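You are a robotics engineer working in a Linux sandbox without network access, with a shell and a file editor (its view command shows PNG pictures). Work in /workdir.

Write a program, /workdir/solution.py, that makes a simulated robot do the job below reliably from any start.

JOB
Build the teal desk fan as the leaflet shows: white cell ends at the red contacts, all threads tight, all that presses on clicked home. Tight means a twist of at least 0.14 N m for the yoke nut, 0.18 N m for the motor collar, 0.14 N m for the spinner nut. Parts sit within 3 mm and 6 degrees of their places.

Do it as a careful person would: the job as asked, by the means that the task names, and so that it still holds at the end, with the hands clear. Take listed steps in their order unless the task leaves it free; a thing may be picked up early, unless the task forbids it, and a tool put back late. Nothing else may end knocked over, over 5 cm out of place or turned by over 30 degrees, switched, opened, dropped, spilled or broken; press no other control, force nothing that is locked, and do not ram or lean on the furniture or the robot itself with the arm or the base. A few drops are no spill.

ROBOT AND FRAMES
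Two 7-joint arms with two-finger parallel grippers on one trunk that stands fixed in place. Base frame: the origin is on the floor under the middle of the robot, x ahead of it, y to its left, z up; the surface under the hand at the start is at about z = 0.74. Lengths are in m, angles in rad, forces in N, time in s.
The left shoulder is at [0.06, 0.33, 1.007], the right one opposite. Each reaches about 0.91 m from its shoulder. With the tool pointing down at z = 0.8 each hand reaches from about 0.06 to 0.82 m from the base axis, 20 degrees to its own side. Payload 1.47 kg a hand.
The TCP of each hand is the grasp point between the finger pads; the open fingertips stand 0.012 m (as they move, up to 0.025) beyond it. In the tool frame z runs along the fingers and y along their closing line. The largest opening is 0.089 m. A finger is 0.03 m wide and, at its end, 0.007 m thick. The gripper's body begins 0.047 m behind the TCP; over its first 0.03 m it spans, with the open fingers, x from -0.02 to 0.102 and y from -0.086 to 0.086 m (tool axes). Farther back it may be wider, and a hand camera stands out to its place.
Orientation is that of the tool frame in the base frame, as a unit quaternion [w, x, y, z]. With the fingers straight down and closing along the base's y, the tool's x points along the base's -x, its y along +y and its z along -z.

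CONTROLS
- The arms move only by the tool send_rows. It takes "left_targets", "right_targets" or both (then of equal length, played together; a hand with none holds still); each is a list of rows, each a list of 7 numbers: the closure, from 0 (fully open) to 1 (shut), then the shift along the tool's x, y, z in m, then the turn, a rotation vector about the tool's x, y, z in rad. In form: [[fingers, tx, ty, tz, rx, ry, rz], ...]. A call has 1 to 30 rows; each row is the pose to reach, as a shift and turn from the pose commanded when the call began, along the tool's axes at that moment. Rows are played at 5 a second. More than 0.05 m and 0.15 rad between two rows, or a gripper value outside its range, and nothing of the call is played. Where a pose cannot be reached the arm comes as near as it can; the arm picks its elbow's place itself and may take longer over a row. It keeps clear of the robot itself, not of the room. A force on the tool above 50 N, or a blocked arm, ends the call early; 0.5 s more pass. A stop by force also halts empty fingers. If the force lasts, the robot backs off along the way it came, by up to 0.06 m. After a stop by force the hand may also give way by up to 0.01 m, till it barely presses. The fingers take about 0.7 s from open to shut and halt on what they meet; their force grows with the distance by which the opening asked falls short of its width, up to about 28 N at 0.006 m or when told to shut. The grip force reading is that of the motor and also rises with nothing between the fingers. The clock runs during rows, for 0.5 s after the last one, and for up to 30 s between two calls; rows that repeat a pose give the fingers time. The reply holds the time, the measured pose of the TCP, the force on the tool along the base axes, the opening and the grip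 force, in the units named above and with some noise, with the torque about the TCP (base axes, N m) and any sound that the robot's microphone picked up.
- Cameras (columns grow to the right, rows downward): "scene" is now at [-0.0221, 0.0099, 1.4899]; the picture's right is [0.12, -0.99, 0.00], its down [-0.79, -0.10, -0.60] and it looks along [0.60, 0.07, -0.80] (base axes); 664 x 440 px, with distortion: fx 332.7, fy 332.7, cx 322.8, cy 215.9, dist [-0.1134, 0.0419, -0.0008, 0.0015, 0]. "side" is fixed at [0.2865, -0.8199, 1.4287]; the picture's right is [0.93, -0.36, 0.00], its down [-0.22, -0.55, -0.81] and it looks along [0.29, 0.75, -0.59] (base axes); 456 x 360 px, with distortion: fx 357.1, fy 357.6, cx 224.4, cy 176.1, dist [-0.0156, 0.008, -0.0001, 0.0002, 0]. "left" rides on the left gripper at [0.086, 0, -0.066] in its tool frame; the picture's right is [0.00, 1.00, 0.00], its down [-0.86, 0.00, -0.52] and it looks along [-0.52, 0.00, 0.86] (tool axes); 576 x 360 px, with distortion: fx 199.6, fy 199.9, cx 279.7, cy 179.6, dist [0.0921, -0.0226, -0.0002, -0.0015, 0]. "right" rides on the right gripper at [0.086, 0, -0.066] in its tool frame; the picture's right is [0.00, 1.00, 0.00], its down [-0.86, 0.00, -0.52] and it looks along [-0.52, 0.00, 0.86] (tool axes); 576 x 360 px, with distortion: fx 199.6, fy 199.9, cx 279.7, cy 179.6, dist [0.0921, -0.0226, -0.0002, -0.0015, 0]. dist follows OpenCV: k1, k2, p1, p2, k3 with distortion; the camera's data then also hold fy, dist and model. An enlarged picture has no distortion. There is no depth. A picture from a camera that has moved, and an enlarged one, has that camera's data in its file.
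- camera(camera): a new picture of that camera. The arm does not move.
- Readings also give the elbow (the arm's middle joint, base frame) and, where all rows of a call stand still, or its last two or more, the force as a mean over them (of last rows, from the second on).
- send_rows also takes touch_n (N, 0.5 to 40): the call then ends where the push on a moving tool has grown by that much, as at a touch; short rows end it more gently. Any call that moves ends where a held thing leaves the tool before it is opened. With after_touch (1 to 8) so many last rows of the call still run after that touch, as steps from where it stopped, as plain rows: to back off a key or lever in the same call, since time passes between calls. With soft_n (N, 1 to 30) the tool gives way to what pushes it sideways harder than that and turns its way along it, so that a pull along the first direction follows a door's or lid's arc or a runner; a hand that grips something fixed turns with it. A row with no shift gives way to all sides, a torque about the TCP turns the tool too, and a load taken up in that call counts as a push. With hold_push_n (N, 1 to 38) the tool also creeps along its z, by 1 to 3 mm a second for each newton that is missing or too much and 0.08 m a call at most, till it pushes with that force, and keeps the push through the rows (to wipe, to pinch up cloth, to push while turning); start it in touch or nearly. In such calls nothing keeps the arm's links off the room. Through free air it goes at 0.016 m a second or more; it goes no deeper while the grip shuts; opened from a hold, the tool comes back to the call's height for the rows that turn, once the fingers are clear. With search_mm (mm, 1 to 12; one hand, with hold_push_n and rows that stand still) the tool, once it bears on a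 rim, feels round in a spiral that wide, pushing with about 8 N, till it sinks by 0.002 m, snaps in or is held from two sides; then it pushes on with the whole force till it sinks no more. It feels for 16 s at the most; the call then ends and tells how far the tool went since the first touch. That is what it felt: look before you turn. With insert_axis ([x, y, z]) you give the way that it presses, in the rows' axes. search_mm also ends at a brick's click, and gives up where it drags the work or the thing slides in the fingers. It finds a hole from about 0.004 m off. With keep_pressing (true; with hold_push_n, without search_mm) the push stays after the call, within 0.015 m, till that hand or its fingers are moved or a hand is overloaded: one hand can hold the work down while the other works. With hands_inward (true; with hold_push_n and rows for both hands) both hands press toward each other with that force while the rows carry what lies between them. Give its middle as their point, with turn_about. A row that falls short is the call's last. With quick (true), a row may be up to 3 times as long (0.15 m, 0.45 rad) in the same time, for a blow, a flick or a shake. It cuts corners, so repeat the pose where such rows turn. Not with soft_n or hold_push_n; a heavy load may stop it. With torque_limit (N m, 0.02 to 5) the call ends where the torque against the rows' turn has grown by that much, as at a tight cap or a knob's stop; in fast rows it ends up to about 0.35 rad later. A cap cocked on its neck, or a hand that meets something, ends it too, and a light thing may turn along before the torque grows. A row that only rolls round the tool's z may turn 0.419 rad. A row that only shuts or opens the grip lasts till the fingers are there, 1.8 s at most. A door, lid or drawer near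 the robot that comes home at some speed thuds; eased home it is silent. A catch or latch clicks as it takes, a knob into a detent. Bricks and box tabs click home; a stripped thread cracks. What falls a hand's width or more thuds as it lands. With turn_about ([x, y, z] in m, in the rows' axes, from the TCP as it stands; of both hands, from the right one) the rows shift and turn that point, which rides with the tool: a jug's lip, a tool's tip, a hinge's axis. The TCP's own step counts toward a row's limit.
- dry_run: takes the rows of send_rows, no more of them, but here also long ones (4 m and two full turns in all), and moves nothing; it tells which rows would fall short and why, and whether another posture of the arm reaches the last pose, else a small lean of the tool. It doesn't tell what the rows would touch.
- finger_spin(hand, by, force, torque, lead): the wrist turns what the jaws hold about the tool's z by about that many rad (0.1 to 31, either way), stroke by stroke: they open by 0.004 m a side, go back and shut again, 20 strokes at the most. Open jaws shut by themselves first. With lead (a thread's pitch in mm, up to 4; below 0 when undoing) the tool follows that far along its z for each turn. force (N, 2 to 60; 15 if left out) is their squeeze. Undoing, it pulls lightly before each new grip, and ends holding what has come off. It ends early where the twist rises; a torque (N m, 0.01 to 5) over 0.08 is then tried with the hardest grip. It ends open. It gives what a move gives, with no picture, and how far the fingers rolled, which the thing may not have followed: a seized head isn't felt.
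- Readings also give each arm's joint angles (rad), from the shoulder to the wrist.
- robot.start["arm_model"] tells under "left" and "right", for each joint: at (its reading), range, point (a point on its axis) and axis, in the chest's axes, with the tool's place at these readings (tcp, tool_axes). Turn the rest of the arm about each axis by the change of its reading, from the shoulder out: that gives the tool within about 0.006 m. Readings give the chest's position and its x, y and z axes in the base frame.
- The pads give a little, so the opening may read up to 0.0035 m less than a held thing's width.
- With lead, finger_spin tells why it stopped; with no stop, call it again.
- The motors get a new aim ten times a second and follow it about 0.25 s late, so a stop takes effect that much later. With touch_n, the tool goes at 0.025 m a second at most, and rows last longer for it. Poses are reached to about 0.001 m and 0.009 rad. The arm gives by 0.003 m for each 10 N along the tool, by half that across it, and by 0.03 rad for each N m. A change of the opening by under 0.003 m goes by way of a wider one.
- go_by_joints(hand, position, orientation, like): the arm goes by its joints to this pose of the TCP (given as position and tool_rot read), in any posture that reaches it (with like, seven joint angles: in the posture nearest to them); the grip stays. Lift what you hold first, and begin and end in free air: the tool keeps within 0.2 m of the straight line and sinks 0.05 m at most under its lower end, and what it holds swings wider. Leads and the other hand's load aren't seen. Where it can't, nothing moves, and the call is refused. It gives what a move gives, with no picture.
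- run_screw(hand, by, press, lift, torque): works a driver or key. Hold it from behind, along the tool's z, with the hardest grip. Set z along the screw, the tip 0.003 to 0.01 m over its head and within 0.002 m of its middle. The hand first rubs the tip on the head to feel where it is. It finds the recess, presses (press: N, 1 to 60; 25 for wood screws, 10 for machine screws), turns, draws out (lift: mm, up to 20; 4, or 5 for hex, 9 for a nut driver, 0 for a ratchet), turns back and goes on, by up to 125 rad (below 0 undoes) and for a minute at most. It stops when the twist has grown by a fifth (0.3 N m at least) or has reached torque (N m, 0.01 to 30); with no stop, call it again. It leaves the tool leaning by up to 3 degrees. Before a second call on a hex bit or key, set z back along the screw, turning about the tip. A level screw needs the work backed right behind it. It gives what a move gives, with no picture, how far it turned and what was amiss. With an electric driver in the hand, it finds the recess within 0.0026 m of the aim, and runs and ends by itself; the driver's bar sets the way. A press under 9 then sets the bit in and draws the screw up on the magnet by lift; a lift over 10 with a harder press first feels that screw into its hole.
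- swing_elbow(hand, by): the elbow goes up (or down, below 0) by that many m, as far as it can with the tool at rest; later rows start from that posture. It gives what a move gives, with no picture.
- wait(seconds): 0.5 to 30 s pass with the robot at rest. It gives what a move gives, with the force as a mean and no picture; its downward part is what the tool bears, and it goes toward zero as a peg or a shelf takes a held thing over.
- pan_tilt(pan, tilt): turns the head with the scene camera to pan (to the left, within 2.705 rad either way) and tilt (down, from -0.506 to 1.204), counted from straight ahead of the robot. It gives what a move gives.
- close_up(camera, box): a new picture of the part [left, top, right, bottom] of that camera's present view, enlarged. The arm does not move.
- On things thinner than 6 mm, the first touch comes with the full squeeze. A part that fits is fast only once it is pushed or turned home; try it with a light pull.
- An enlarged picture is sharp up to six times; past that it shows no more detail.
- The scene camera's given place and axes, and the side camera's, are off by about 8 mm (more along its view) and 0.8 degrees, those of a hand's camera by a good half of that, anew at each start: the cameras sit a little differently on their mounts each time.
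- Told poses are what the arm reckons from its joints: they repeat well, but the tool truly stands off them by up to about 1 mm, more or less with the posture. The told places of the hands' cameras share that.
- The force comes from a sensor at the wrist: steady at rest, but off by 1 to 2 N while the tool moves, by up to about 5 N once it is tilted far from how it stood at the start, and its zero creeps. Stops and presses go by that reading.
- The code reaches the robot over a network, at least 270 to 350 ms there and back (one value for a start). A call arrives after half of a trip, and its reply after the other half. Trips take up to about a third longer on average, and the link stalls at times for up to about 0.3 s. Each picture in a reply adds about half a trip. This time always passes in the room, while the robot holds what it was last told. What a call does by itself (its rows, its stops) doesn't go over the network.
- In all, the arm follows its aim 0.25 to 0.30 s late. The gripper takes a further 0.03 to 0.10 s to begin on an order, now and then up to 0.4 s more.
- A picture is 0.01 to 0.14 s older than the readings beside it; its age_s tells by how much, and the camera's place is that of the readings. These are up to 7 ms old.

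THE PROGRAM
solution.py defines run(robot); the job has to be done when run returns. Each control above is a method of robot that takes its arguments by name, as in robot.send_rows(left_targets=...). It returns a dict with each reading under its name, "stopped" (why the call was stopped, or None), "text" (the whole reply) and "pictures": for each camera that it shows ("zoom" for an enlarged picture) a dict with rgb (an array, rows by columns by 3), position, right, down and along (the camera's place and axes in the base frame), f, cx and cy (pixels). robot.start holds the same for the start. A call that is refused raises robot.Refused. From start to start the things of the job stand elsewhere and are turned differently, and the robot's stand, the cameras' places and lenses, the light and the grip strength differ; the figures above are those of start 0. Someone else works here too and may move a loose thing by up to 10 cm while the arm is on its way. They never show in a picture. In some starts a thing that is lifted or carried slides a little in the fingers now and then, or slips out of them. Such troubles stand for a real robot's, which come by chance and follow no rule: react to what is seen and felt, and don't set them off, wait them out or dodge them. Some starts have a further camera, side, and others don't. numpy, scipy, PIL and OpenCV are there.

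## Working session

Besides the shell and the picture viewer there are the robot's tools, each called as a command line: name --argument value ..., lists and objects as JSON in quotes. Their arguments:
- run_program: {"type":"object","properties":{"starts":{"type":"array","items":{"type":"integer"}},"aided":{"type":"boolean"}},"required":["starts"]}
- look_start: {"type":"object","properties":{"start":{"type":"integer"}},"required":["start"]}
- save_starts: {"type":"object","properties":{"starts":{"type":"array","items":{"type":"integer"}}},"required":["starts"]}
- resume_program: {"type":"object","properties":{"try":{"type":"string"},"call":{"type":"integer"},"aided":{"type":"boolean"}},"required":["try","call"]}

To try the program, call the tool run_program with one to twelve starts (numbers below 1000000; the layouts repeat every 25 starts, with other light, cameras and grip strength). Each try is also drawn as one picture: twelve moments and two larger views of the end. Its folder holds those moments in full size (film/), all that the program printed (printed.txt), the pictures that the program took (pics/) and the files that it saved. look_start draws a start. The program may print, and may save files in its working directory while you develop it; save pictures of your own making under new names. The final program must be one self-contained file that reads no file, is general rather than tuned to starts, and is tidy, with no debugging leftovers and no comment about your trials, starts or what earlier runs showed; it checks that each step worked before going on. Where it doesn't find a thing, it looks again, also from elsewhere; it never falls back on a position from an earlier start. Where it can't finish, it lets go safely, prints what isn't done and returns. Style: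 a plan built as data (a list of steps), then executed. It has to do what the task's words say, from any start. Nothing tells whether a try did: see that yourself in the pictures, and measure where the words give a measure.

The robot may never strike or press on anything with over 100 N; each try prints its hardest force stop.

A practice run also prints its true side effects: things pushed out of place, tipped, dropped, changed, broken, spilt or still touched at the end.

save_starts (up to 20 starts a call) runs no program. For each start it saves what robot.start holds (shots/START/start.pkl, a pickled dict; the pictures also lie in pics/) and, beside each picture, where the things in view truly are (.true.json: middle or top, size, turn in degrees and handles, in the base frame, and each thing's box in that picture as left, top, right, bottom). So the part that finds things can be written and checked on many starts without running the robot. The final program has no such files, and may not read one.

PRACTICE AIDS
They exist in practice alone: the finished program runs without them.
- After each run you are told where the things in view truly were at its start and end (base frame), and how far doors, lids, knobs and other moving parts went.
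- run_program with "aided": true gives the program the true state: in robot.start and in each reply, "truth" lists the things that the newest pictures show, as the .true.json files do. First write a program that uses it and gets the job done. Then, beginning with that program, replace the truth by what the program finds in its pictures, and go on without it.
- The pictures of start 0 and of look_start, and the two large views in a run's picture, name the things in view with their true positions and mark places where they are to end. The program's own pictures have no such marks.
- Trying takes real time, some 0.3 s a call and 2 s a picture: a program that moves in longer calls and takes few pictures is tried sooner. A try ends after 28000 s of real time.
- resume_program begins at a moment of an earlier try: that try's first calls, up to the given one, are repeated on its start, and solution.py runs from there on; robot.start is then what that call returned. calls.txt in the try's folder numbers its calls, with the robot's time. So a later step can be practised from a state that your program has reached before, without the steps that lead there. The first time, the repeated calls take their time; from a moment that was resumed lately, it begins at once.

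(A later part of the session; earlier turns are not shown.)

View /tmp/m.png

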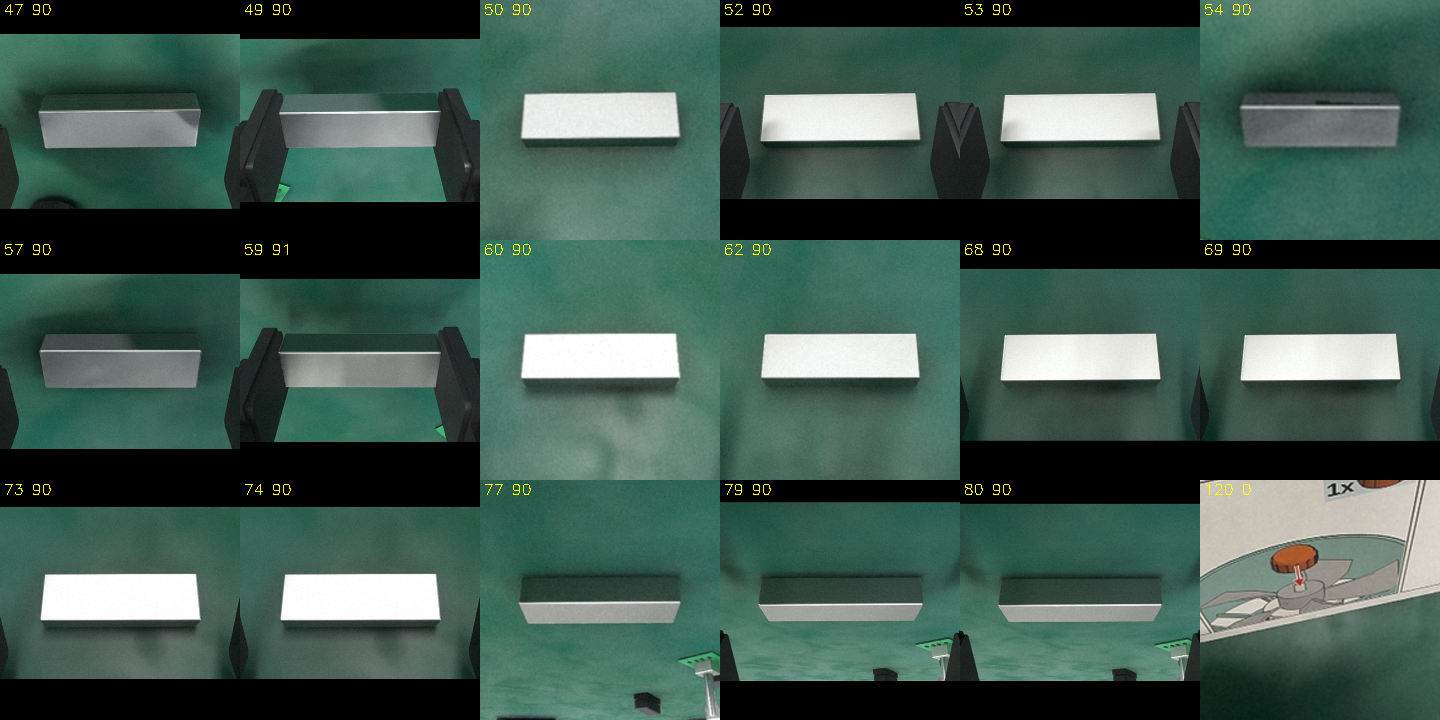

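View /workdir/runs/033_start106/fits/081_changes.jpg

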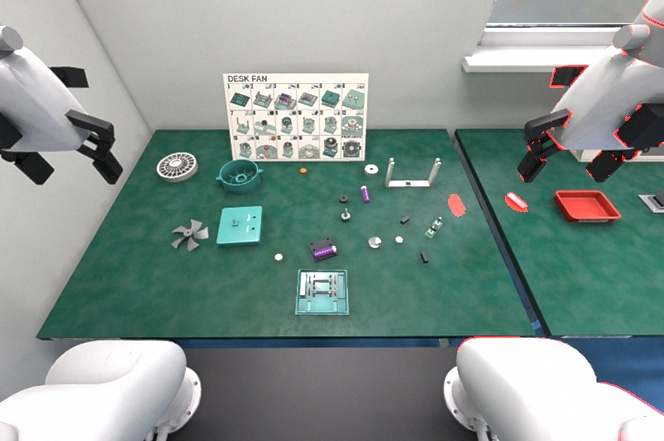

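```bash
cd /workdir/runs; f() { awk "/STEP $2 /{f=1} /STEP $3 /{f=0} f" 033_start$1/log.txt | grep -vE "CHANGES|SWUNG \[|press" | cut -c1-140 | head -$4; echo ----; }; f 100 4 6 42; f 108 8 10 60; f 110 10 11 64
```

```text
[131 228s] === STEP 4 cell 
[135 234s] spot cell1 0.91 #53
[137 237s] last look cell1 0.86 1.00 [-0.02  0.14  0.    0.    0.    1.64] #54
[139 241s] shut cell1 18.40 18.40 [-0.1  0.  -0.2] None 
[143 245s] held cell1 firm 0.83 0.83 0.82 [-0.49  0.54  0.07 -0.02 -1.63  2.05] #55
[144 245s] locate base 0.73 0.68 [0.44 0.14 0.   0.   0.   1.3 ] 0.86 #56
[146 250s] lower [0.59 0.19 6.33] [ 0.7  0.3 -1.4] [] stopped in row 9 (right hand): the force on the tool changed by as much as was asked; 
[154 258s] height 1.43 
[158 263s] locate cell1 0.73 0.81 [ 1.37 -0.04  0.    0.    0.    3.99] 2.16 #57
[158 263s] after cell1 [ 1.37 -4.04  7.6   0.    0.    3.99] ['snap'] 
[158 263s] CHECKPOINT 5 call 158 real 403 
[158 263s] === STEP 5 cell 
[162 269s] spot cell2 0.68 #58
[162 269s] spot rack 0.83 #59
[164 271s] triangulate cell2 0.85 [ 634.11 -239.    747.48] 0.02 #60
[167 276s] last look cell2 0.85 1.00 [ 0.28 -0.27  0.    0.    0.    4.93] #61
[168 278s] shut cell2 21.60 18.40 [0.2 0.1 0.5] stopped in row 1 (right hand): the force on the tool changed by as much as was asked; the co
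[169 280s] TROUBLE the fingers did not get the cell2  
[173 286s] spot cell2 0.69 #62
[175 288s] triangulate cell2 0.86 [ 633.45 -239.27  746.74] 0.02 #63
[178 292s] last look cell2 0.85 1.00 [ 0.32 -0.06  0.    0.    0.    4.29] #64
[179 295s] shut cell2 21.10 18.40 [ 0.1 -0.2  0.7] stopped in row 1 (right hand): the force on the tool changed by as much as was asked; the
[180 297s] TROUBLE the fingers did not get the cell2  
[184 304s] spot cell2 0.67 #65
[186 305s] triangulate cell2 0.90 [ 632.62 -239.66  745.89] 0.03 #66
[189 310s] last look cell2 0.94 1.00 [-0.12  0.09  0.    0.    0.    4.62] #67
[191 314s] shut cell2 18.00 18.40 [ 0.2 -0.5 -0.2] None 
[195 318s] held cell2 firm 0.72 0.76 0.82 [-0.19  0.21 -0.1   0.38  0.16 -7.84] #68
[197 322s] set down [0.23 0.23 0.3 ] [ 0.1 -0.5 -0.3] 
[201 328s] spot cell2 0.93 #69
[203 331s] last look cell2 0.92 1.00 [ 0.02 -0.15  0.    0.    0.   -0.06] #70
[205 334s] shut cell2 18.00 18.40 [ 0.2 -0.1 -0.5] None 
[209 339s] held cell2 firm 0.79 0.79 0.79 [ 0.    0.53 -0.12 -0.   -2.18  1.05] #71
[210 339s] locate base 0.74 0.56 [ 0.11 -0.2   0.    0.    0.   -3.75] 0.97 #72
[212 344s] lower [0.56 0.03 6.57] [ 0.8  0.1 -1.2] [] stopped in row 9 (right hand): the force on the tool changed by as much as was asked; 
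[220 353s] height 0.37 
[224 357s] locate cell2 0.85 0.86 [ 0.13 -0.8   0.    0.    0.    1.55] 1.87 #73
[224 357s] after cell2 [ 0.13 29.2   7.6   0.    0.    1.55] ['snap'] 
[224 357s] CHECKPOINT 6 call 224 real 497 
----
[272 451s] === STEP 8 knob 
[276 458s] spot knob2 0.92 #93
[278 461s] last look knob2 0.72 1.00 [-0.02 -0.3   0.    0.    0.    0.  ] #94
[280 465s] shut knob2 19.60 20.00 [ 0.  -0.2  0.3] None 
[284 471s] held knob2 firm 0.66 0.65 0.71 [-0.09  0.47  0.13  0.01  1.06 -0.  ] #95
[285 471s] locate shell 0.87 0.75 [ 0.1  -0.31  0.    0.    0.   -6.02] 1.58 #96
[287 476s] lower [0.23 0.05 2.08] [ 0.  -0.4  0.2] [] None 
[291 481s] height 0.08 
[295 485s] locate knob2 0.87 1.00 [ 0.25  0.    0.    0.    0.   -0.  ] 0.00 #97
[295 485s] after knob2 [ -22.    -41.75   28.      0.      0.   1570.8 ] ['snap'] 
[295 485s] CHECKPOINT 9 call 295 real 606 
[295 485s] === STEP 9 knob 
[299 493s] spot knob1 0.99 #98
[301 496s] last look knob1 0.87 1.00 [-0.13  0.26  0.    0.    0.    0.  ] #99
[303 499s] shut knob1 19.60 20.00 [-0.1 -0.1  0.2] None 
[307 506s] held knob1 firm 0.78 0.77 0.80 [-0.31  0.41 -0.    0.05 -0.76  0.  ] #100
[309 510s] set down [ 0.51 -0.22 -0.43] [0.  0.2 0.2] 
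[313 516s] spot knob1 0.97 #101
[315 520s] last look knob1 0.78 1.00 [-0.32 -0.07  0.    0.    0.    0.  ] #102
[317 523s] shut knob1 19.60 20.00 [-0.1  0.2  0.6] None 
[321 528s] held knob1 SUNK 0.30 0.58 0.72 [-0.01  0.51 -2.76  0.03 -0.14  0.  ] #103
[322 528s] locate shell 0.84 0.80 [-0.14  0.68  0.    0.    0.   -2.32] 1.24 #104
[324 533s] lower [-0.07 -0.39  4.66] [-0.3 -0.4  0.1] [] stopped in row 9 (right hand): the force on the tool changed by as much as was aske
[336 546s] height -0.94 
[337 548s] pull -0.70 3.20 [] 
[338 549s] NOT HOME -0.64 [] 
[341 551s] held knob1 firm 0.59 0.64 0.68 [-1.56  0.22 -0.11  0.01  0.34 -0.  ] #105
[342 551s] locate shell 0.84 0.75 [-0.41  0.01  0.    0.    0.   -1.51] 1.38 #106
[344 556s] lower [0.88 0.52 7.46] [0.2 0.  0.7] [] stopped in row 7 (right hand): the force on the tool changed by as much as was asked; the
[348 560s] height 7.16 
[348 560s] NOT HOME 7.16 [] 
[351 563s] held knob1 firm 0.72 0.69 0.74 [-0.72 -0.1   0.2   0.03  0.53  0.  ] #107
[352 563s] locate shell 0.85 0.83 [0.11 0.28 0.   0.   0.   0.93] 1.13 #108
[354 568s] lower [0.74 0.48 7.16] [-0.1  0.1  1. ] [] stopped in row 8 (right hand): the force on the tool changed by as much as was asked; 
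[358 572s] height 6.96 
[358 572s] NOT HOME 6.96 [] 
[361 574s] held knob1 firm 0.71 0.72 0.73 [-0.07 -0.07  0.08  0.01 -0.48 -0.  ] #109
[362 574s] locate shell 0.76 0.83 [-0.06 -0.17  0.    0.    0.    0.28] 1.30 #110
[364 579s] lower [0.64 0.41 6.97] [0.1 0.2 1.1] [] stopped in row 8 (right hand): the force on the tool changed by as much as was asked; the
[368 583s] height 6.77 
[368 583s] NOT HOME 6.77 [] 
[371 586s] held knob1 firm 0.69 0.70 0.70 [-0.12  0.02  0.09  0.03 -0.43 -0.  ] #111
[372 586s] locate shell 0.82 0.82 [-0.06  0.03  0.    0.    0.   -0.29] 1.12 #112
[374 591s] lower [0.92 0.21 7.09] [0.1 0.1 0.7] [] stopped in row 7 (right hand): the force on the tool changed by as much as was asked; the
[378 595s] height 6.69 
[378 595s] NOT HOME 6.69 [] 
[381 597s] held knob1 firm 0.73 0.73 0.70 [-0.08 -0.02  0.06  0.02 -0.55  0.  ] #113
[382 597s] locate shell 0.81 0.82 [-0.15  0.34  0.    0.    0.    0.61] 1.16 #114
[384 602s] lower [0.69 0.1  6.92] [0.1 0.  0.8] [] stopped in row 7 (right hand): the force on the tool changed by as much as was asked; the
[388 607s] height 6.52 
[388 607s] NOT HOME 6.52 [] 
[391 609s] held knob1 firm 0.72 0.72 0.72 [ 0.01 -0.    0.01 -0.   -1.09 -0.  ] #115
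[392 609s] locate shell 0.81 0.82 [-0.12 -0.06  0.    0.    0.   -0.37] 1.13 #116
[394 615s] lower [-0.21  0.27  6.99] [0.2 0.  0.9] [] stopped in row 8 (right hand): the force on the tool changed by as much as was asked; 
[398 619s] height 6.59 
[398 619s] NOT HOME 6.59 [] 
[399 620s] TROUBLE the knob1 does not go home  
[402 623s] held knob1 firm 0.76 0.76 0.76 [-0.1   0.02  0.07  0.02 -0.47  0.  ] #117
[404 627s] set down [-0.15  0.86 -0.56] [ 0.  -0.3  0.3] 
[410 637s] spot knob1 0.96 #118
----
[276 439s] === STEP 10 yoke 
[280 446s] spot yoke 0.86 #68
[282 450s] last look yoke 0.72 1.00 [-0.05 -0.03  0.    0.    0.   -1.26] #69
[284 455s] shut yoke 8.00 8.00 [-0.6 -0.2  0. ] None 
[287 459s] held yoke firm 0.84 0.85 0.86 [ 1.2   1.   -1.19  2.8  -6.05 -2.41] #70
[289 463s] set down [0.55 0.34 1.4 ] [-0.4 -0.2  0.7] 
[293 468s] spot yoke 0.89 #71
[293 468s] spot motor 0.64 #72
[295 473s] last look yoke 0.68 1.00 [ 0.05 -0.06  0.    0.    0.   -1.77] #73
[297 477s] shut yoke 8.00 8.00 [-0.2 -0.1 -0.1] None 
[301 483s] held yoke firm 0.80 0.78 0.84 [ 1.71  0.94 -0.93  1.55 -4.01 -3.72] #74
[302 483s] locate shell 0.60 0.61 [-0.63  0.3   0.    0.    0.   -2.27] 1.46 #75
[304 490s] lower [ 0.19 -0.56  4.14] [-0.5 -0.1 -0.4] [] stopped in row 15 (right hand): the force on the tool changed by as much as was ask
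[307 493s] height 3.94 
[307 493s] NOT HOME 3.94 [] 
[310 495s] held yoke firm 0.85 0.85 0.85 [ 0.52  0.08 -0.43  0.71 -3.78 -1.  ] #76
[311 495s] locate shell 0.59 0.63 [-0.25 -0.14  0.    0.    0.    1.01] 1.42 #77
[313 502s] lower [ 0.63 -0.07  5.19] [ 0.1 -0.3  0. ] [] stopped in row 14 (right hand): the force on the tool changed by as much as was ask
[316 505s] height 4.69 
[316 505s] NOT HOME 4.69 [] 
[319 508s] held yoke firm 0.86 0.86 0.86 [ 0.13 -0.02 -0.08  0.36 -0.21 -0.18] #78
[320 508s] locate shell 0.56 0.63 [-0.19  0.03  0.    0.    0.    0.17] 1.44 #79
[322 515s] lower [ 0.4  -0.22  5.05] [ 0.  -0.2  0. ] [] stopped in row 14 (right hand): the force on the tool changed by as much as was ask
[325 518s] height 4.35 
[325 518s] NOT HOME 4.35 [] 
[328 520s] held yoke firm 0.86 0.86 0.86 [ 0.01  0.   -0.    0.21  0.11 -0.15] #80
[329 520s] locate shell 0.56 0.63 [-0.23  0.12  0.    0.    0.    0.32] 1.43 #81
[331 527s] lower [ 0.07 -0.12  5.34] [-0.6 -0.1  0.3] [] stopped in row 14 (right hand): the force on the tool changed by as much as was ask
[334 530s] height 4.94 
[334 530s] NOT HOME 4.94 [] 
[337 533s] held yoke firm 0.86 0.86 0.85 [ 0.02  0.01 -0.04  0.19 -0.2  -0.19] #82
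[338 533s] locate shell 0.59 0.62 [-0.16  0.1   0.    0.    0.   -1.81] 1.50 #83
[340 540s] lower [0.72 0.11 5.62] [-0.1  0.   0.1] [] stopped in row 14 (right hand): the force on the tool changed by as much as was asked;
[343 543s] height 5.12 
[343 543s] NOT HOME 5.12 [] 
[346 546s] held yoke firm 0.86 0.86 0.86 [-0.07  0.02 -0.    0.18 -0.38  0.87] #84
[347 546s] locate shell 0.57 0.62 [-0.06  0.03  0.    0.    0.    1.33] 1.47 #85
[349 552s] lower [ 0.29 -0.71  5.8 ] [-0.4 -0.6  0.2] [] stopped in row 14 (right hand): the force on the tool changed by as much as was ask
[353 557s] height 5.50 
[353 557s] NOT HOME 5.50 [] 
[356 559s] held yoke firm 0.87 0.86 0.86 [ 0.09  0.05  0.    0.17  0.28 -1.08] #86
[357 559s] locate shell 0.59 0.62 [-0.5   0.17  0.    0.    0.    1.29] 1.42 #87
[359 566s] lower [ 0.22 -0.31  5.21] [-0.4 -0.1 -0.1] [] stopped in row 14 (right hand): the force on the tool changed by as much as was ask
[362 569s] height 4.81 
[362 569s] NOT HOME 4.81 [] 
[363 570s] TROUBLE the yoke does not go home  
[366 574s] held yoke firm 0.90 0.90 0.90 [-0.21 -0.01  0.14 -0.12  1.25  0.97] #88
[368 578s] set down [ 0.46 -0.18  1.65] [-0.6  0.1 -0.4] 
[374 587s] spot yoke 0.88 #89
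[374 587s] spot yoke 0.88 #90
[374 587s] spot motor 0.62 #91
[376 591s] last look yoke 0.66 1.00 [ 0.45 -0.23  0.    0.    0.   -3.02] #92
[376 591s] spot yoke 0.86 #93
[378 597s] shut yoke 8.00 8.00 [-0.6 -0.2 -0.1] None 
[382 602s] held yoke firm 0.82 0.81 0.85 [ 1.38  0.89 -0.78  1.91 -4.47 -5.58] #94
[383 602s] locate shell 0.57 0.62 [-0.37  0.05  0.    0.    0.   -0.16] 1.41 #95
[385 609s] lower [ 0.52 -0.59  3.79] [-0.6 -0.4 -0.8] [] stopped in row 15 (right hand): the force on the tool changed by as much as was ask
[389 614s] height 3.59 
[389 614s] NOT HOME 3.59 [] 
[392 616s] held yoke firm 0.85 0.85 0.86 [ 0.36  0.11 -0.35  0.84 -2.95 -0.65] #96
[393 616s] locate shell 0.57 0.65 [-0.39  0.03  0.    0.    0.   -0.45] 1.50 #97
[395 623s] lower [ 0.63 -0.45  4.85] [ 0.1 -0.6 -0.1] [] stopped in row 14 (right hand): the force on the tool changed by as much as was ask
[398 626s] height 4.55 
[398 626s] NOT HOME 4.55 [] 
----
```

```bash
cd /workdir; ls; ls runs | tail -15; wc -l src/*.py; diff -rq src src_0815
```

```text
dev
pics
runs
shots
solution.py
src
src_0148
src_0320
src_0515
src_0815
start0
v
032_start93
032_start94
032_start95
033_start100
033_start101
033_start102
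033_start103
033_start104
033_start105
033_start106
033_start107
033_start108
033_start109
033_start110
033_start111
   242 src/arm.py
   404 src/builder.py
   303 src/detect.py
   285 src/eyes.py
   103 src/geom.py
   149 src/grips.py
   452 src/handler.py
   147 src/parts.py
   200 src/picture.py
   210 src/shape.py
   153 src/world.py
  2648 total
```

```bash
cd /workdir; cat src/handler.py
```

```text
# --------------------------------------------------------------------------
# Handling: getting about, picking up, setting down
# --------------------------------------------------------------------------

SIDES = (0.0, 0.9, -0.9)


class Handler:
    def __init__(self, robot):
        self.world = World()
        self.eyes = Eyes(robot, self.world)
        self.arms = [Arm(robot, "left"), Arm(robot, "right")]
        self.site = np.array([0.41, 0.0, TABLE_Z])
        self.failed = []

    # Getting about

    @staticmethod
    def lifted(arm, T, level):
        """The pose raised to a level, and drawn in or straightened as far as the arm needs."""
        T = raised(T, max(0.0, level - T[2, 3]))
        inward, upright = (arm.shoulder - T[:3, 3]) * (1, 1, 0), rotvec(inv(T) @ tool_down(0, 0, 0, heading_of(T)))
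        ways = (way for k in range(20) for way in (shifted(T, inward * 0.02 * k), T @ pose(rotvec=upright * 0.05 * k)))
        return next((way for way in ways if arm.solve(way) is not None), None)

    def passable(self, arm, start, end, need):
        """Whether the way by the joints from start to end keeps clear of everything."""
        load, but = ((arm.held.shape, arm.hold), [arm.held]) if arm.held else (None, [])
        first, last = (self.world.room(arm, arm.links(q)[0], arm.gap, but, load, q) for q in (start, end))
        count = int(max(np.abs(end - start)[:6].max() / 0.035, abs(end[6] - start[6]) / 0.15)) + 2
        for q in np.linspace(start, end, count + 1)[1:-1]:
            for thing, distance in self.world.room(arm, arm.links(q)[0], arm.gap, but, load, q).items():
                if distance < max(0, min(need, first.get(thing, FAR) - 1.5 * MM, last.get(thing, FAR) - 1.5 * MM)):
                    return False
        return True

    def route(self, arm, goal, need):
        """Stops on a clear way to a goal that lie above its ends, as low as will do."""
        for level in (0, 0.83, 0.86, 0.89, 0.92, 0.95, 0.98, 1.02, 1.06, 1.12, 1.2):
            up, over = (self.lifted(arm, T, level) if level > T[2, 3] + 0.01 else None for T in (arm.pose, goal))
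            for stops in ([over], [up], [up, over]) if level else ([],):
                if any(T is None or self.room_now(arm, T) < need for T in stops):
                    continue
                joints = [arm.joints] + [arm.solve(T) for T in stops + [goal]]
                if all(self.passable(arm, a, b, need) for a, b in zip(joints, joints[1:])):
                    return stops + [goal]
        return None

    def way_out(self, arm, start, joints, need=8 * MM):
        """Stops, found by steps at random, that lead from start to where the arm can swing to its rest."""
        chance, ways, rest = np.random.default_rng(0), [([], start, joints)], arm.solve(arm.rest)
        if self.passable(arm, joints, rest, need):
            return []
        for _ in range(300):
            way, T, joints = ways[int(len(ways) * chance.random() ** 2)]
            size = chance.uniform(0.02, 0.12)
            stop = shifted(backed(T, size * chance.random()), size * (UP + chance.normal(size=3)) / 2)
            stop = stop @ pose(rotvec=1.5 * size * chance.normal(size=3))
            there = arm.solve(stop)
            if self.room_now(arm, stop) > max(0, min(need, self.room_now(arm, T))) and self.passable(arm, joints, there, need):
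                if self.passable(arm, there, rest, need):
                    return way + [stop]
                ways.append((way + [stop], stop, there))
        if start is arm.pose:
            arm.follow(raised(arm.aim, 0.04), touch_n=10)
        raise Trouble(f"the {arm.side} arm has no clear way")

    def room_now(self, arm, T, gap=None):
        load, but = ((arm.held.shape, arm.hold), [arm.held]) if arm.held else (None, [])
        return self.world.least_room(arm, T, gap or arm.gap, but, load)

    def draw_clear(self, arm):
        """Lifts a hand straight up from between things."""
        heights = np.arange(0, 0.14, 0.015)
        height = next((h for h in heights if self.room_now(arm, raised(arm.aim, h)) > 8 * MM), 0)
        if height:
            self.check(arm, arm.follow(raised(arm.aim, height)))

    def open_up(self, arm):
        """Opens an empty hand fully if there is room."""
        if not arm.held and arm.closure and self.room_now(arm, arm.pose, OPEN) > 8 * MM:
            arm.follow(OPEN)

    def travel(self, arm, goal):
        """Brings a hand to a pose in free air by a clear way, with the other arm out of its way."""
        for other in self.arms:
            if other is not arm and goal is not arm.rest:
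                self.park(other)
        if arm.solve(goal) is None:
            raise Trouble(f"the {arm.side} arm cannot reach its next place")
        self.draw_clear(arm)
        stops = self.route(arm, goal, 0.02) or self.route(arm, goal, 0.008)
        if not stops:
            stops = self.way_out(arm, arm.pose, arm.joints) + [arm.rest]
            stops += [] if goal is arm.rest else self.way_out(arm, goal, arm.solve(goal))[::-1] + [goal]
        for T in stops:
            self.check(arm, arm.swing(T))
        self.open_up(arm)

    def park(self, arm):
        if norm(arm.pose[:3, 3] - arm.rest[:3, 3]) > 0.02:
            self.travel(arm, arm.rest)

    def park_both(self):
        for arm in self.arms:
            self.park(arm)

    @staticmethod
    def check_hold(arm, reply):
        """Raises Trouble if the part has left the hand."""
        if arm.held and (arm.gap < arm.width - 4.5 * MM or "left the tool" in str(reply["stopped"])):
            part, arm.held = arm.held, None
            part.lose(arm.pose[:3, 3])
            raise Trouble(f"the {part.name} has slipped out of the fingers")

    def check(self, arm, reply):
        """Raises Trouble if the part has left the hand or a move was cut short."""
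        self.check_hold(arm, reply)
        if reply["stopped"]:
            raise Trouble(f"the {arm.side} arm was stopped: {reply['stopped']}")

    # The hand cameras

    def calibrate(self, arm, part):
        pictures = []
        self.park(next(other for other in self.arms if other is not arm))
        toward = math.atan2(*(part.middle - arm.shoulder)[1::-1])
        for roll, ahead, aside in ((-2.4, 0.05, 0.0), (-0.8, 0.02, 0.05), (0.8, 0.07, -0.05), (2.4, 0.03, 0.0)):
            T = tool_down(*part.middle[:2], TABLE_Z + 0.14, toward + roll * arm.sign) @ pose((ahead - 0.05, aside, 0))
            views = (self.lifted(arm, T, TABLE_Z + height) for height in (0.14, 0.17, 0.2))
            T = next((T for T in views if T is not None and self.world.least_room(arm, T, OPEN) > 0.015), None)
            if T is not None:
                self.travel(arm, T)
                pictures.append(arm.photo(bounds(part.shape, part.pose, part.doubt + 0.015)))
        self.eyes.calibrate(arm, part, pictures)
        self.eyes.glance(arm.photo(), self.world.seen_from_afar())

    # Picking up

    def reachable(self, parts, grasps):
        """Those of grasps(arm, part) that an arm can reach, whatever stands in their way, unless they failed twice."""
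        for arm, part in itertools.product(self.arms, parts):
            for grasp in grasps(arm, part) if arm.sign * part.middle[1] > -0.14 and arm.calibrated else ():
                joints = arm.solve(grasp.tool)
                lookout = None if joints is None else arm.solve(grasp.lookout)
                if lookout is not None and abs(joints[6] - lookout[6]) < 1 and grasp.width + grasp.slack < OPEN:
                    grasp.cost += 0.1 * joints[6] ** 2 + 0.3 * abs(joints[4]) + 5 * max(0, 0.8 - joints[3])
                    failures = sum(grasp.resembles(other) for other in self.failed)
                    grasp.cost += 2 * norm(grasp.tool[:2, 3] - arm.shoulder[:2]) + 4 * failures
                    if failures < 2:
                        yield grasp

    def hindrances(self, grasp):
        """What is in the way of a grasp; sets how far the fingers open for it, and adds the cost of a tight fit."""
        arm, part, movable = grasp.arm, grasp.part, set(self.world.loose()) - {grasp.part}
        for spare, need, cost in ((8, 2, 0.0), (4, 2, 0.5), (2.2, 2, 1.5), (1.5, -0.5, 6.0)):
            grasp.gap, least = min(OPEN, grasp.width + grasp.slack + 2 * spare * MM), {}
            stops = [(backed(grasp.tool, back), grasp.gap) for back in (0, 0.025, 0.05)]
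            for stop in stops + [(grasp.lookout, OPEN), (raised(grasp.tool, 0.02), grasp.width, [part])]:
                for thing, distance in self.world.room(arm, *stop).items():
                    if thing in self.world.kit(part):
                        distance += thing.doubt + 2 * MM
                    if thing or distance < 2 * MM:
                        least[thing] = min(least.get(thing, FAR), distance if thing else -FAR)
                blocking = {thing for thing, distance in least.items() if distance < need * MM}
                if not blocking <= movable:
                    break
            if not blocking:
                grasp.cost += cost + 1.5 * ramp(min([FAR] + [least[thing] for thing in least if thing is not part]), 0.015, 0)
                break
        return blocking

    def best_grasp(self, grasps):
        best = None
        for grasp in sorted(grasps, key=lambda grasp: grasp.cost):
            if best and grasp.cost >= best.cost:
                break
            if not self.hindrances(grasp) and (not best or grasp.cost < best.cost):
                best = grasp
        return best

    def look_at(self, arm, part):
        """Measures a loose part from where the hand is."""
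        picture = arm.photo(bounds(part.shape, part.pose, part.doubt + 0.035))
        if not part.fallen:
            radius = 1.5 * part.doubt + 8 * MM
            sight = self.eyes.spot(part, picture, radius)
            if (part.unsure or sight.score < LIKELY) and not part.aslant:
                sight = self.eyes.spot(part, picture, radius + 8 * MM, any_way=True)
            if sight.score < LIKELY and sight.agreement * sight.share < 0.65:
                part.lose()
                raise Trouble(f"the {part.name} is not where it was seen")
            self.eyes.settle(part, sight.pose)
            part.aslant = part.shape is CELL and self.world.on_rack(part.pose)
        self.eyes.glance(picture, self.world.seen_from_afar())
        if part.aslant:
            here = arm.aim
            aside = max((here @ pose((0, 0.05 * k, -0.01)) for k in BOTH), key=lambda T: self.world.least_room(arm, T, OPEN))
            self.check(arm, arm.follow(aside))
            sight = self.eyes.triangulate(part, [picture, arm.photo(bounds(part.shape, part.pose, 0.02))])
            self.check(arm, arm.follow(here))
            part.pose, part.doubt = sight.pose, 0.0
            if part.fallen and sight.score + sight.agreement < CONVINCING - 0.25:
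                part.lose()
                raise Trouble(f"the {part.name} does not lie as it seemed to")

    def pick(self, options):
        """Picks a part up by the best of the grasps that options() gives, as seen from close by."""
        grasp = self.best_grasp(options())
        for _ in range(4):
            if grasp is None:
                return None
            arm, part, lookout = grasp.arm, grasp.part, grasp.lookout
            self.failed.append(grasp)
            self.travel(arm, lookout)
            self.look_at(arm, part)
            self.failed.pop()
            grasps = list(options())
            for other in grasps:
                turn = norm(rotvec(inv(lookout) @ other.tool))
                other.near = other.arm is arm and other.part is part and turn < 0.5 and norm((other.lookout - lookout)[:3, 3]) < 0.04
                other.cost += turn if other.near else 3
            grasp = self.best_grasp(grasps)
            if grasp and grasp.near:
                self.failed.append(grasp)
                self.take(grasp)
                self.failed.pop()
                self.check(arm, arm.follow(raised(arm.aim, 0.025)))
                return arm
        return None

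    def last_look(self, grasp):
        """Draws back and raises Trouble unless the part lies between the fingers as it is thought to."""
        arm, part = grasp.arm, grasp.part
        picture = arm.photo(bounds(part.shape, part.pose, 0.015))
        view = self.eyes.among_others(part, picture)
        sight = fit(part.shape, [view], part.pose, on_level(part.shape, 2 * MM, 0.02, part.pose), 2 * MM)
        trace("last look", part.name, sight.agreement, sight.share, sight.values * 1000, sight, view, part.shape)
        same = sight.agreement > 0.3
        if part.unsure and not part.aslant:
            other = self.eyes.spot(part, picture, 0.01, any_way=True)
            if other.score > LIKELY and other.pose[:3, 2] @ part.pose[:3, 2] < 0.9:
                part.pose, same = other.pose, False
        if not same:
            arm.follow(grasp.lookout, OPEN)
            part.doubt = 0.03
            raise Trouble(f"the {part.name} is no longer under the hand as it seemed to be")

    def take(self, grasp):
        """Brings the fingers down round a part and shuts them."""
        arm, part = grasp.arm, grasp.part
        stopped = arm.follow(grasp.gap, backed(grasp.tool, grasp.depth + 8 * MM), touch_n=7)["stopped"]
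        if not stopped:
            self.last_look(grasp)
            stopped = arm.follow(grasp.tool, touch_n=7)["stopped"] or arm.follow(0.0)["stopped"]
        trace("shut", part.name, arm.gap * 1000, grasp.width * 1000, arm.force, stopped)
        if stopped or not -4 * MM < arm.gap - grasp.width < grasp.slack + 1.5 * MM:
            arm.follow(grasp.gap, grasp.lookout, OPEN)
            part.doubt, part.unsure = 0.01, True
            raise Trouble(f"the fingers did not get the {part.name}")
        arm.held, arm.hold, arm.width = part, inv(arm.pose) @ grasp.tool @ grasp.hold, grasp.width
        arm.hold[1, 3] = grasp.hold[1, 3]
        part.unsure, part.aslant, part.fallen = part.fallen or toppled(part.pose), False, False

    def feel(self, arm):
        """Looks how the part sits in the fingers: as it was taken, unless it has clearly slid, turned or swung."""
        part, shape = arm.held, arm.held.shape
        picture = arm.photo(bounds(shape, arm.pose @ arm.hold, 12 * MM))
        T, pads = arm.pose @ arm.hold, arm.pose @ pose((0, 0, fingertip(arm.width) - 5 * MM))
        spin, upright = 0.004 * bool(shape.period), flat(*pads[:3, 3], heading_of(pads))
        lower = raised(T, -2.5 * MM)
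        sights = [(0.0, fit(shape, [picture], T, (2 * MM, 0.6 * MM, 0.3 * MM, 0.001, 0.003, spin), 2 * MM, pads)),
                  (0.12, fit_widely(shape, picture, lower, (0.3 * MM, 0.6 * MM, 2.5 * MM, 0.001, 0.003, spin), upright)),
                  (0.33, fit_widely(shape, picture, lower, (2 * MM, 0.6 * MM, 2 * MM, 0.002, 0.08, 2 * spin), pads))]
        if shape in HELD_BY_A_ROUND:
            sights.append((0.18, fit_widely(shape, picture, T, (2 * MM, 0.6 * MM, 2 * MM, 0.002, 0.003, 0.05), pads)))
        ratings = [(sight.agreement > AGREED) * (sight.agreement - handicap) for handicap, sight in sights]
        sight = sights[np.argmax(ratings)][1]
        trace("held", part.name, ("firm", "SUNK", "SWUNG", "TURNED")[np.argmax(ratings)], *(one.agreement for _, one in sights),
              twist(inv(pads) @ sight.pose @ inv(T) @ pads) * 1000, sight, picture, shape)
        if sight.agreement > AGREED:
            arm.hold = inv(arm.pose) @ sight.pose
        if shape is DRUM:
            picture.screen(DRUM, sight.pose)
            spokes = fit_widely(SPOKES, picture, sight.pose, on_level(SPOKES, 0.3 * MM, 0.04), sight.pose)
            trace("spokes", spokes.agreement, math.degrees(spokes.values[5]))
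            arm.hold = arm.hold @ flat(yaw=spokes.values[5] * (spokes.agreement > AGREED))

    # Finding what is lost

    def two_views(self, centre, radius, side):
        """Two pictures of a place, from above and a hand's width apart; none if no hand can get there."""
        for arm in sorted((arm for arm in self.arms if arm.calibrated), key=lambda arm: norm(arm.shoulder - centre)):
            toward = math.atan2(*(centre - arm.shoulder)[1::-1])
            for turn, height, lean in itertools.product((side, 0), radius + np.array([0.14, 0.18, 0.22, 0.28]), (0.45, 0.65, 0.9)):
                T = tool_down(*centre, toward + turn, lean)
                T = shifted(T, -T[:3, :3] @ (arm.mount[:3, 3] + arm.mount[:3, 2] * height))
                first, second = (T @ pose((0, 0.045 * k, 0)) for k in BOTH)
                room = min(self.world.least_room(arm, at, OPEN) for at in (first, T, second))
                if room > 0.015 and self.route(arm, first, 0.008):
                    region = np.vstack([grid(centre + UP * rise, radius + 0.02, radius / 3) for rise in (0, 0.05)])
                    self.travel(arm, first)
                    picture = arm.photo(region)
                    self.check(arm, arm.follow(second))
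                    return [picture, arm.photo(region)]
        return []

    def leads(self, part):
        """Where a lost part may be, the likeliest first: each a centre, a radius, a side to look from and a cone."""
        shape, floor = part.shape, self.world.places(0.01)
        large = [other.middle for other in self.world.standing([self.world.leaflet]) if other.shape.radius > 0.065]
        near = max(large, key=lambda middle: middle[2], default=self.site) if part.last_seen is None else part.last_seen
        everywhere = np.vstack([floor + UP * shape.middle[2], self.world.nooks(shape, floor, 0.01)])
        changed = [(cone.within(everywhere), cone) for cone in part.cones]
        changed = sorted((item for item in changed if len(item[0])), key=lambda item: norm((item[0].mean(0) - near)[:2]))
        for side, (places, cone) in itertools.product(SIDES, changed):
            radius = max(norm(np.ptp(places[:, :2], axis=0)) / 2, shape.radius) + 0.015
            yield (places.min(0) + places.max(0)) / 2, radius, side, cone
        self.park_both()
        side, seen = SIDES[part.searches % len(SIDES)], []
        for sight in self.eyes.candidates(part, self.eyes.overview(), self.world.places(1.5 * coarseness(shape)))[:3]:
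            trace("candidate", part.name, sight.score, apply(sight.pose, shape.middle), tilt_of(sight.pose))
            if sight.score > 0.5:
                yield apply(sight.pose, shape.middle), 0.03 + shape.radius, side, Cone()
        for places in ([near], large, self.world.places(0.17) + (0.07, 0.07, 0)):
            for place in sorted(places, key=lambda place: norm(place - near)):
                if all(norm((place - other)[:2]) > 0.04 for other in seen):
                    seen.append(place)
                    yield np.r_[place[:2], TABLE_Z], 0.12, side, Cone()

    def find(self, part):
        """Looks for a lost part, from afar and then from close by."""
        if not any(arm.calibrated for arm in self.arms):
            return self.eyes.survey()
        for centre, radius, side, cone in self.leads(part):
            pictures = self.two_views(centre, min(radius, 0.16), side)
            trace("VIEWS", part.name, centre, radius, cone, pictures)
            if pictures:
                self.eyes.glance(pictures[0], [other for other in self.world.loose() if not other.fallen], 0.025)
                if any(look(part, pictures, centre, radius, cone) for look in (self.eyes.on_mat, self.eyes.on_things)):
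                    return

    # Setting down

    def let_go(self, arm, T, spare=5 * MM):
        """Opens the fingers a little and draws them off the part, which is left at T."""
        part, arm.held = arm.held, None
        part.pose, part.doubt, part.pixel = T, 0.0, None
        back = fingertip(arm.width) - apply(arm.hold, part.shape.corners)[:, 2].min() + 0.025
        self.check(arm, arm.follow(min(OPEN, max(arm.width, arm.gap) + 2 * spare), backed(arm.aim, back)))
        self.open_up(arm)

    @staticmethod
    def releasing(arm, T):
        """The tool pose from which the held part comes to rest at T.

        A leaning hand that cannot come low enough leans less, and the part tips the rest of the way by itself.
        """
        shape, upright, ways = arm.held.shape, -np.sign(lean_of(T @ inv(arm.hold))), []
        middle = apply(arm.hold, shape.middle)
        for tip in range(0, 25, 3):
            tool = T @ inv(arm.hold) @ pose(middle, (0, upright * math.radians(tip), 0)) @ pose(-middle)
            tool = raised(tool, lowest(shape, T) - lowest(shape, tool @ arm.hold))
            low = min(hand_corners(tool, gap)[:, 2].min() for gap in (arm.width, min(OPEN, arm.width + 0.01)))
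            drop = max(0.0, TABLE_Z + MM - low)
            ways.append((drop + 0.02 * MM * tip ** 2, raised(tool, drop)))
            if not drop:
                break
        return min(ways, key=lambda way: way[0])[1]

    def set_down(self, arm, T):
        """Sets what the hand holds on the bench at T."""
        self.travel(arm, raised(self.releasing(arm, T), 0.025))
        self.feel(arm)
        tool = self.releasing(arm, T)
        if not arm.follow(raised(tool, 0.02), raised(tool, 5 * MM), touch_n=6)["stopped"]:
            arm.follow(raised(tool, -7 * MM), touch_n=3, step=3 * MM)
        trace("set down", (arm.pose - tool)[:3, 3] * 1000, arm.force)
        part = arm.held
        if (arm.pose - tool)[2, 3] > 4.5 * MM:
            self.world.taken.append(T[:3, 3])
            self.check(arm, arm.follow(raised(tool, 0.04)))
            raise Trouble(f"something lies under the {part.name}")
        self.let_go(arm, T)
        part.unsure |= toppled(T)
        part.doubt = 0.012 if part.unsure else 3 * MM

    def handy(self, part, T):
        """Whether a hand could take the part that is now held again from T, to fit it or to stand it up."""
        part.pose, part.doubt = T, 5 * MM
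        grasps = righting_grasps if toppled(T) else functools.partial(named_grasps, grips=FITTING_GRIPS[part.shape])
        return any(not self.hindrances(grasp) for grasp in self.reachable([part], grasps))

    def resting_place(self, arm, rest=None):
        """A free place on the bench for what the hand holds, lying like rest, from which a hand can take it again."""
        part = arm.held
        if rest is None:
            rest = arm.pose @ arm.hold
            rest = rest if toppled(rest) and part.shape is not CELL else np.eye(4)
        rest = grounded(part.shape, rest)
        places = self.world.places(0.02)
        reach = np.linalg.norm(places[:, :2] - arm.shoulder[:2], axis=1)
        radius = np.linalg.norm(apply(rest, part.shape.corners)[:, :2], axis=1).max()
        free = self.world.free_floor(places, [part]) - radius
        off_site = np.linalg.norm(places - self.site, axis=1) - radius
        cost = np.abs(reach - 0.5) + 4 * np.maximum(0, 0.07 - free) + 3 * np.maximum(0, 0.2 - off_site)
        cost += 0.3 * np.linalg.norm(places - arm.pose[:3, 3], axis=1) + np.maximum(0, -arm.sign * places[:, 1])
        usable = (free > 0.02) & (off_site > 0.12) & (reach > 0.33) & (reach < 0.68)
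        heading = heading_of(rest @ inv(arm.hold))
        for place in places[usable][np.argsort(cost[usable])][:200:2]:
            toward = math.atan2(*(place - arm.shoulder)[1::-1])
            for turn in (0, 0.5, -0.5, 1.2, -1.2, 2.0, -2.0, 2.7, -2.7):
                T = flat(*place, toward + turn - heading) @ rest
                tool = self.releasing(arm, T)
                rooms = (self.world.room(arm, at, OPEN, [part]) for at in (tool, raised(tool, 0.02), backed(tool, 0.06)))
                clear = all(distance > (0.015 if thing else 0) for room in rooms for thing, distance in room.items())
                if clear and self.handy(part, T):
                    return T
        raise Trouble(f"there is no free place for the {part.name}")

    def stand_up(self, part):
        """Turns a toppled part back by a quarter turn, if a hand can get at it for that."""
        arm = self.pick(lambda: self.reachable([part], righting_grasps))
        if arm:
            lean = max(RIGHTING_LEANS, key=lambda lean: abs(lean - lean_of(arm.pose)))
            rest = tool_down(0, 0, 0, 0, lean) @ arm.hold
            self.set_down(arm, self.resting_place(arm, rest if toppled(rest) else np.eye(4)))
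        return arm

    def fetch(self, part, depth=0):
        """Brings a part that is too far off or hemmed in to a free place, after whatever is in the way."""
        def options(awkward=True):
            return self.reachable([part], functools.partial(fetching_grasps, awkward=awkward))

        arm = self.pick(functools.partial(options, awkward=False))
        if not arm:
            self.park_both()
            self.eyes.check_leaflet()
            arm = self.pick(options)
        if arm:
            return self.set_down(arm, self.resting_place(arm))
        loose = set(self.world.loose()) - {part}
        blocking = [things for things in map(self.hindrances, sorted(options(), key=lambda grasp: grasp.cost)) if things <= loose]
        if not blocking or depth > 1:
            if part.fallen:
                part.mistaken += (part.middle,)
                part.lose()
            raise Trouble(f"the {part.name} cannot be reached")
        for other in min(blocking, key=len):
            self.fetch(other, depth + 1)
```

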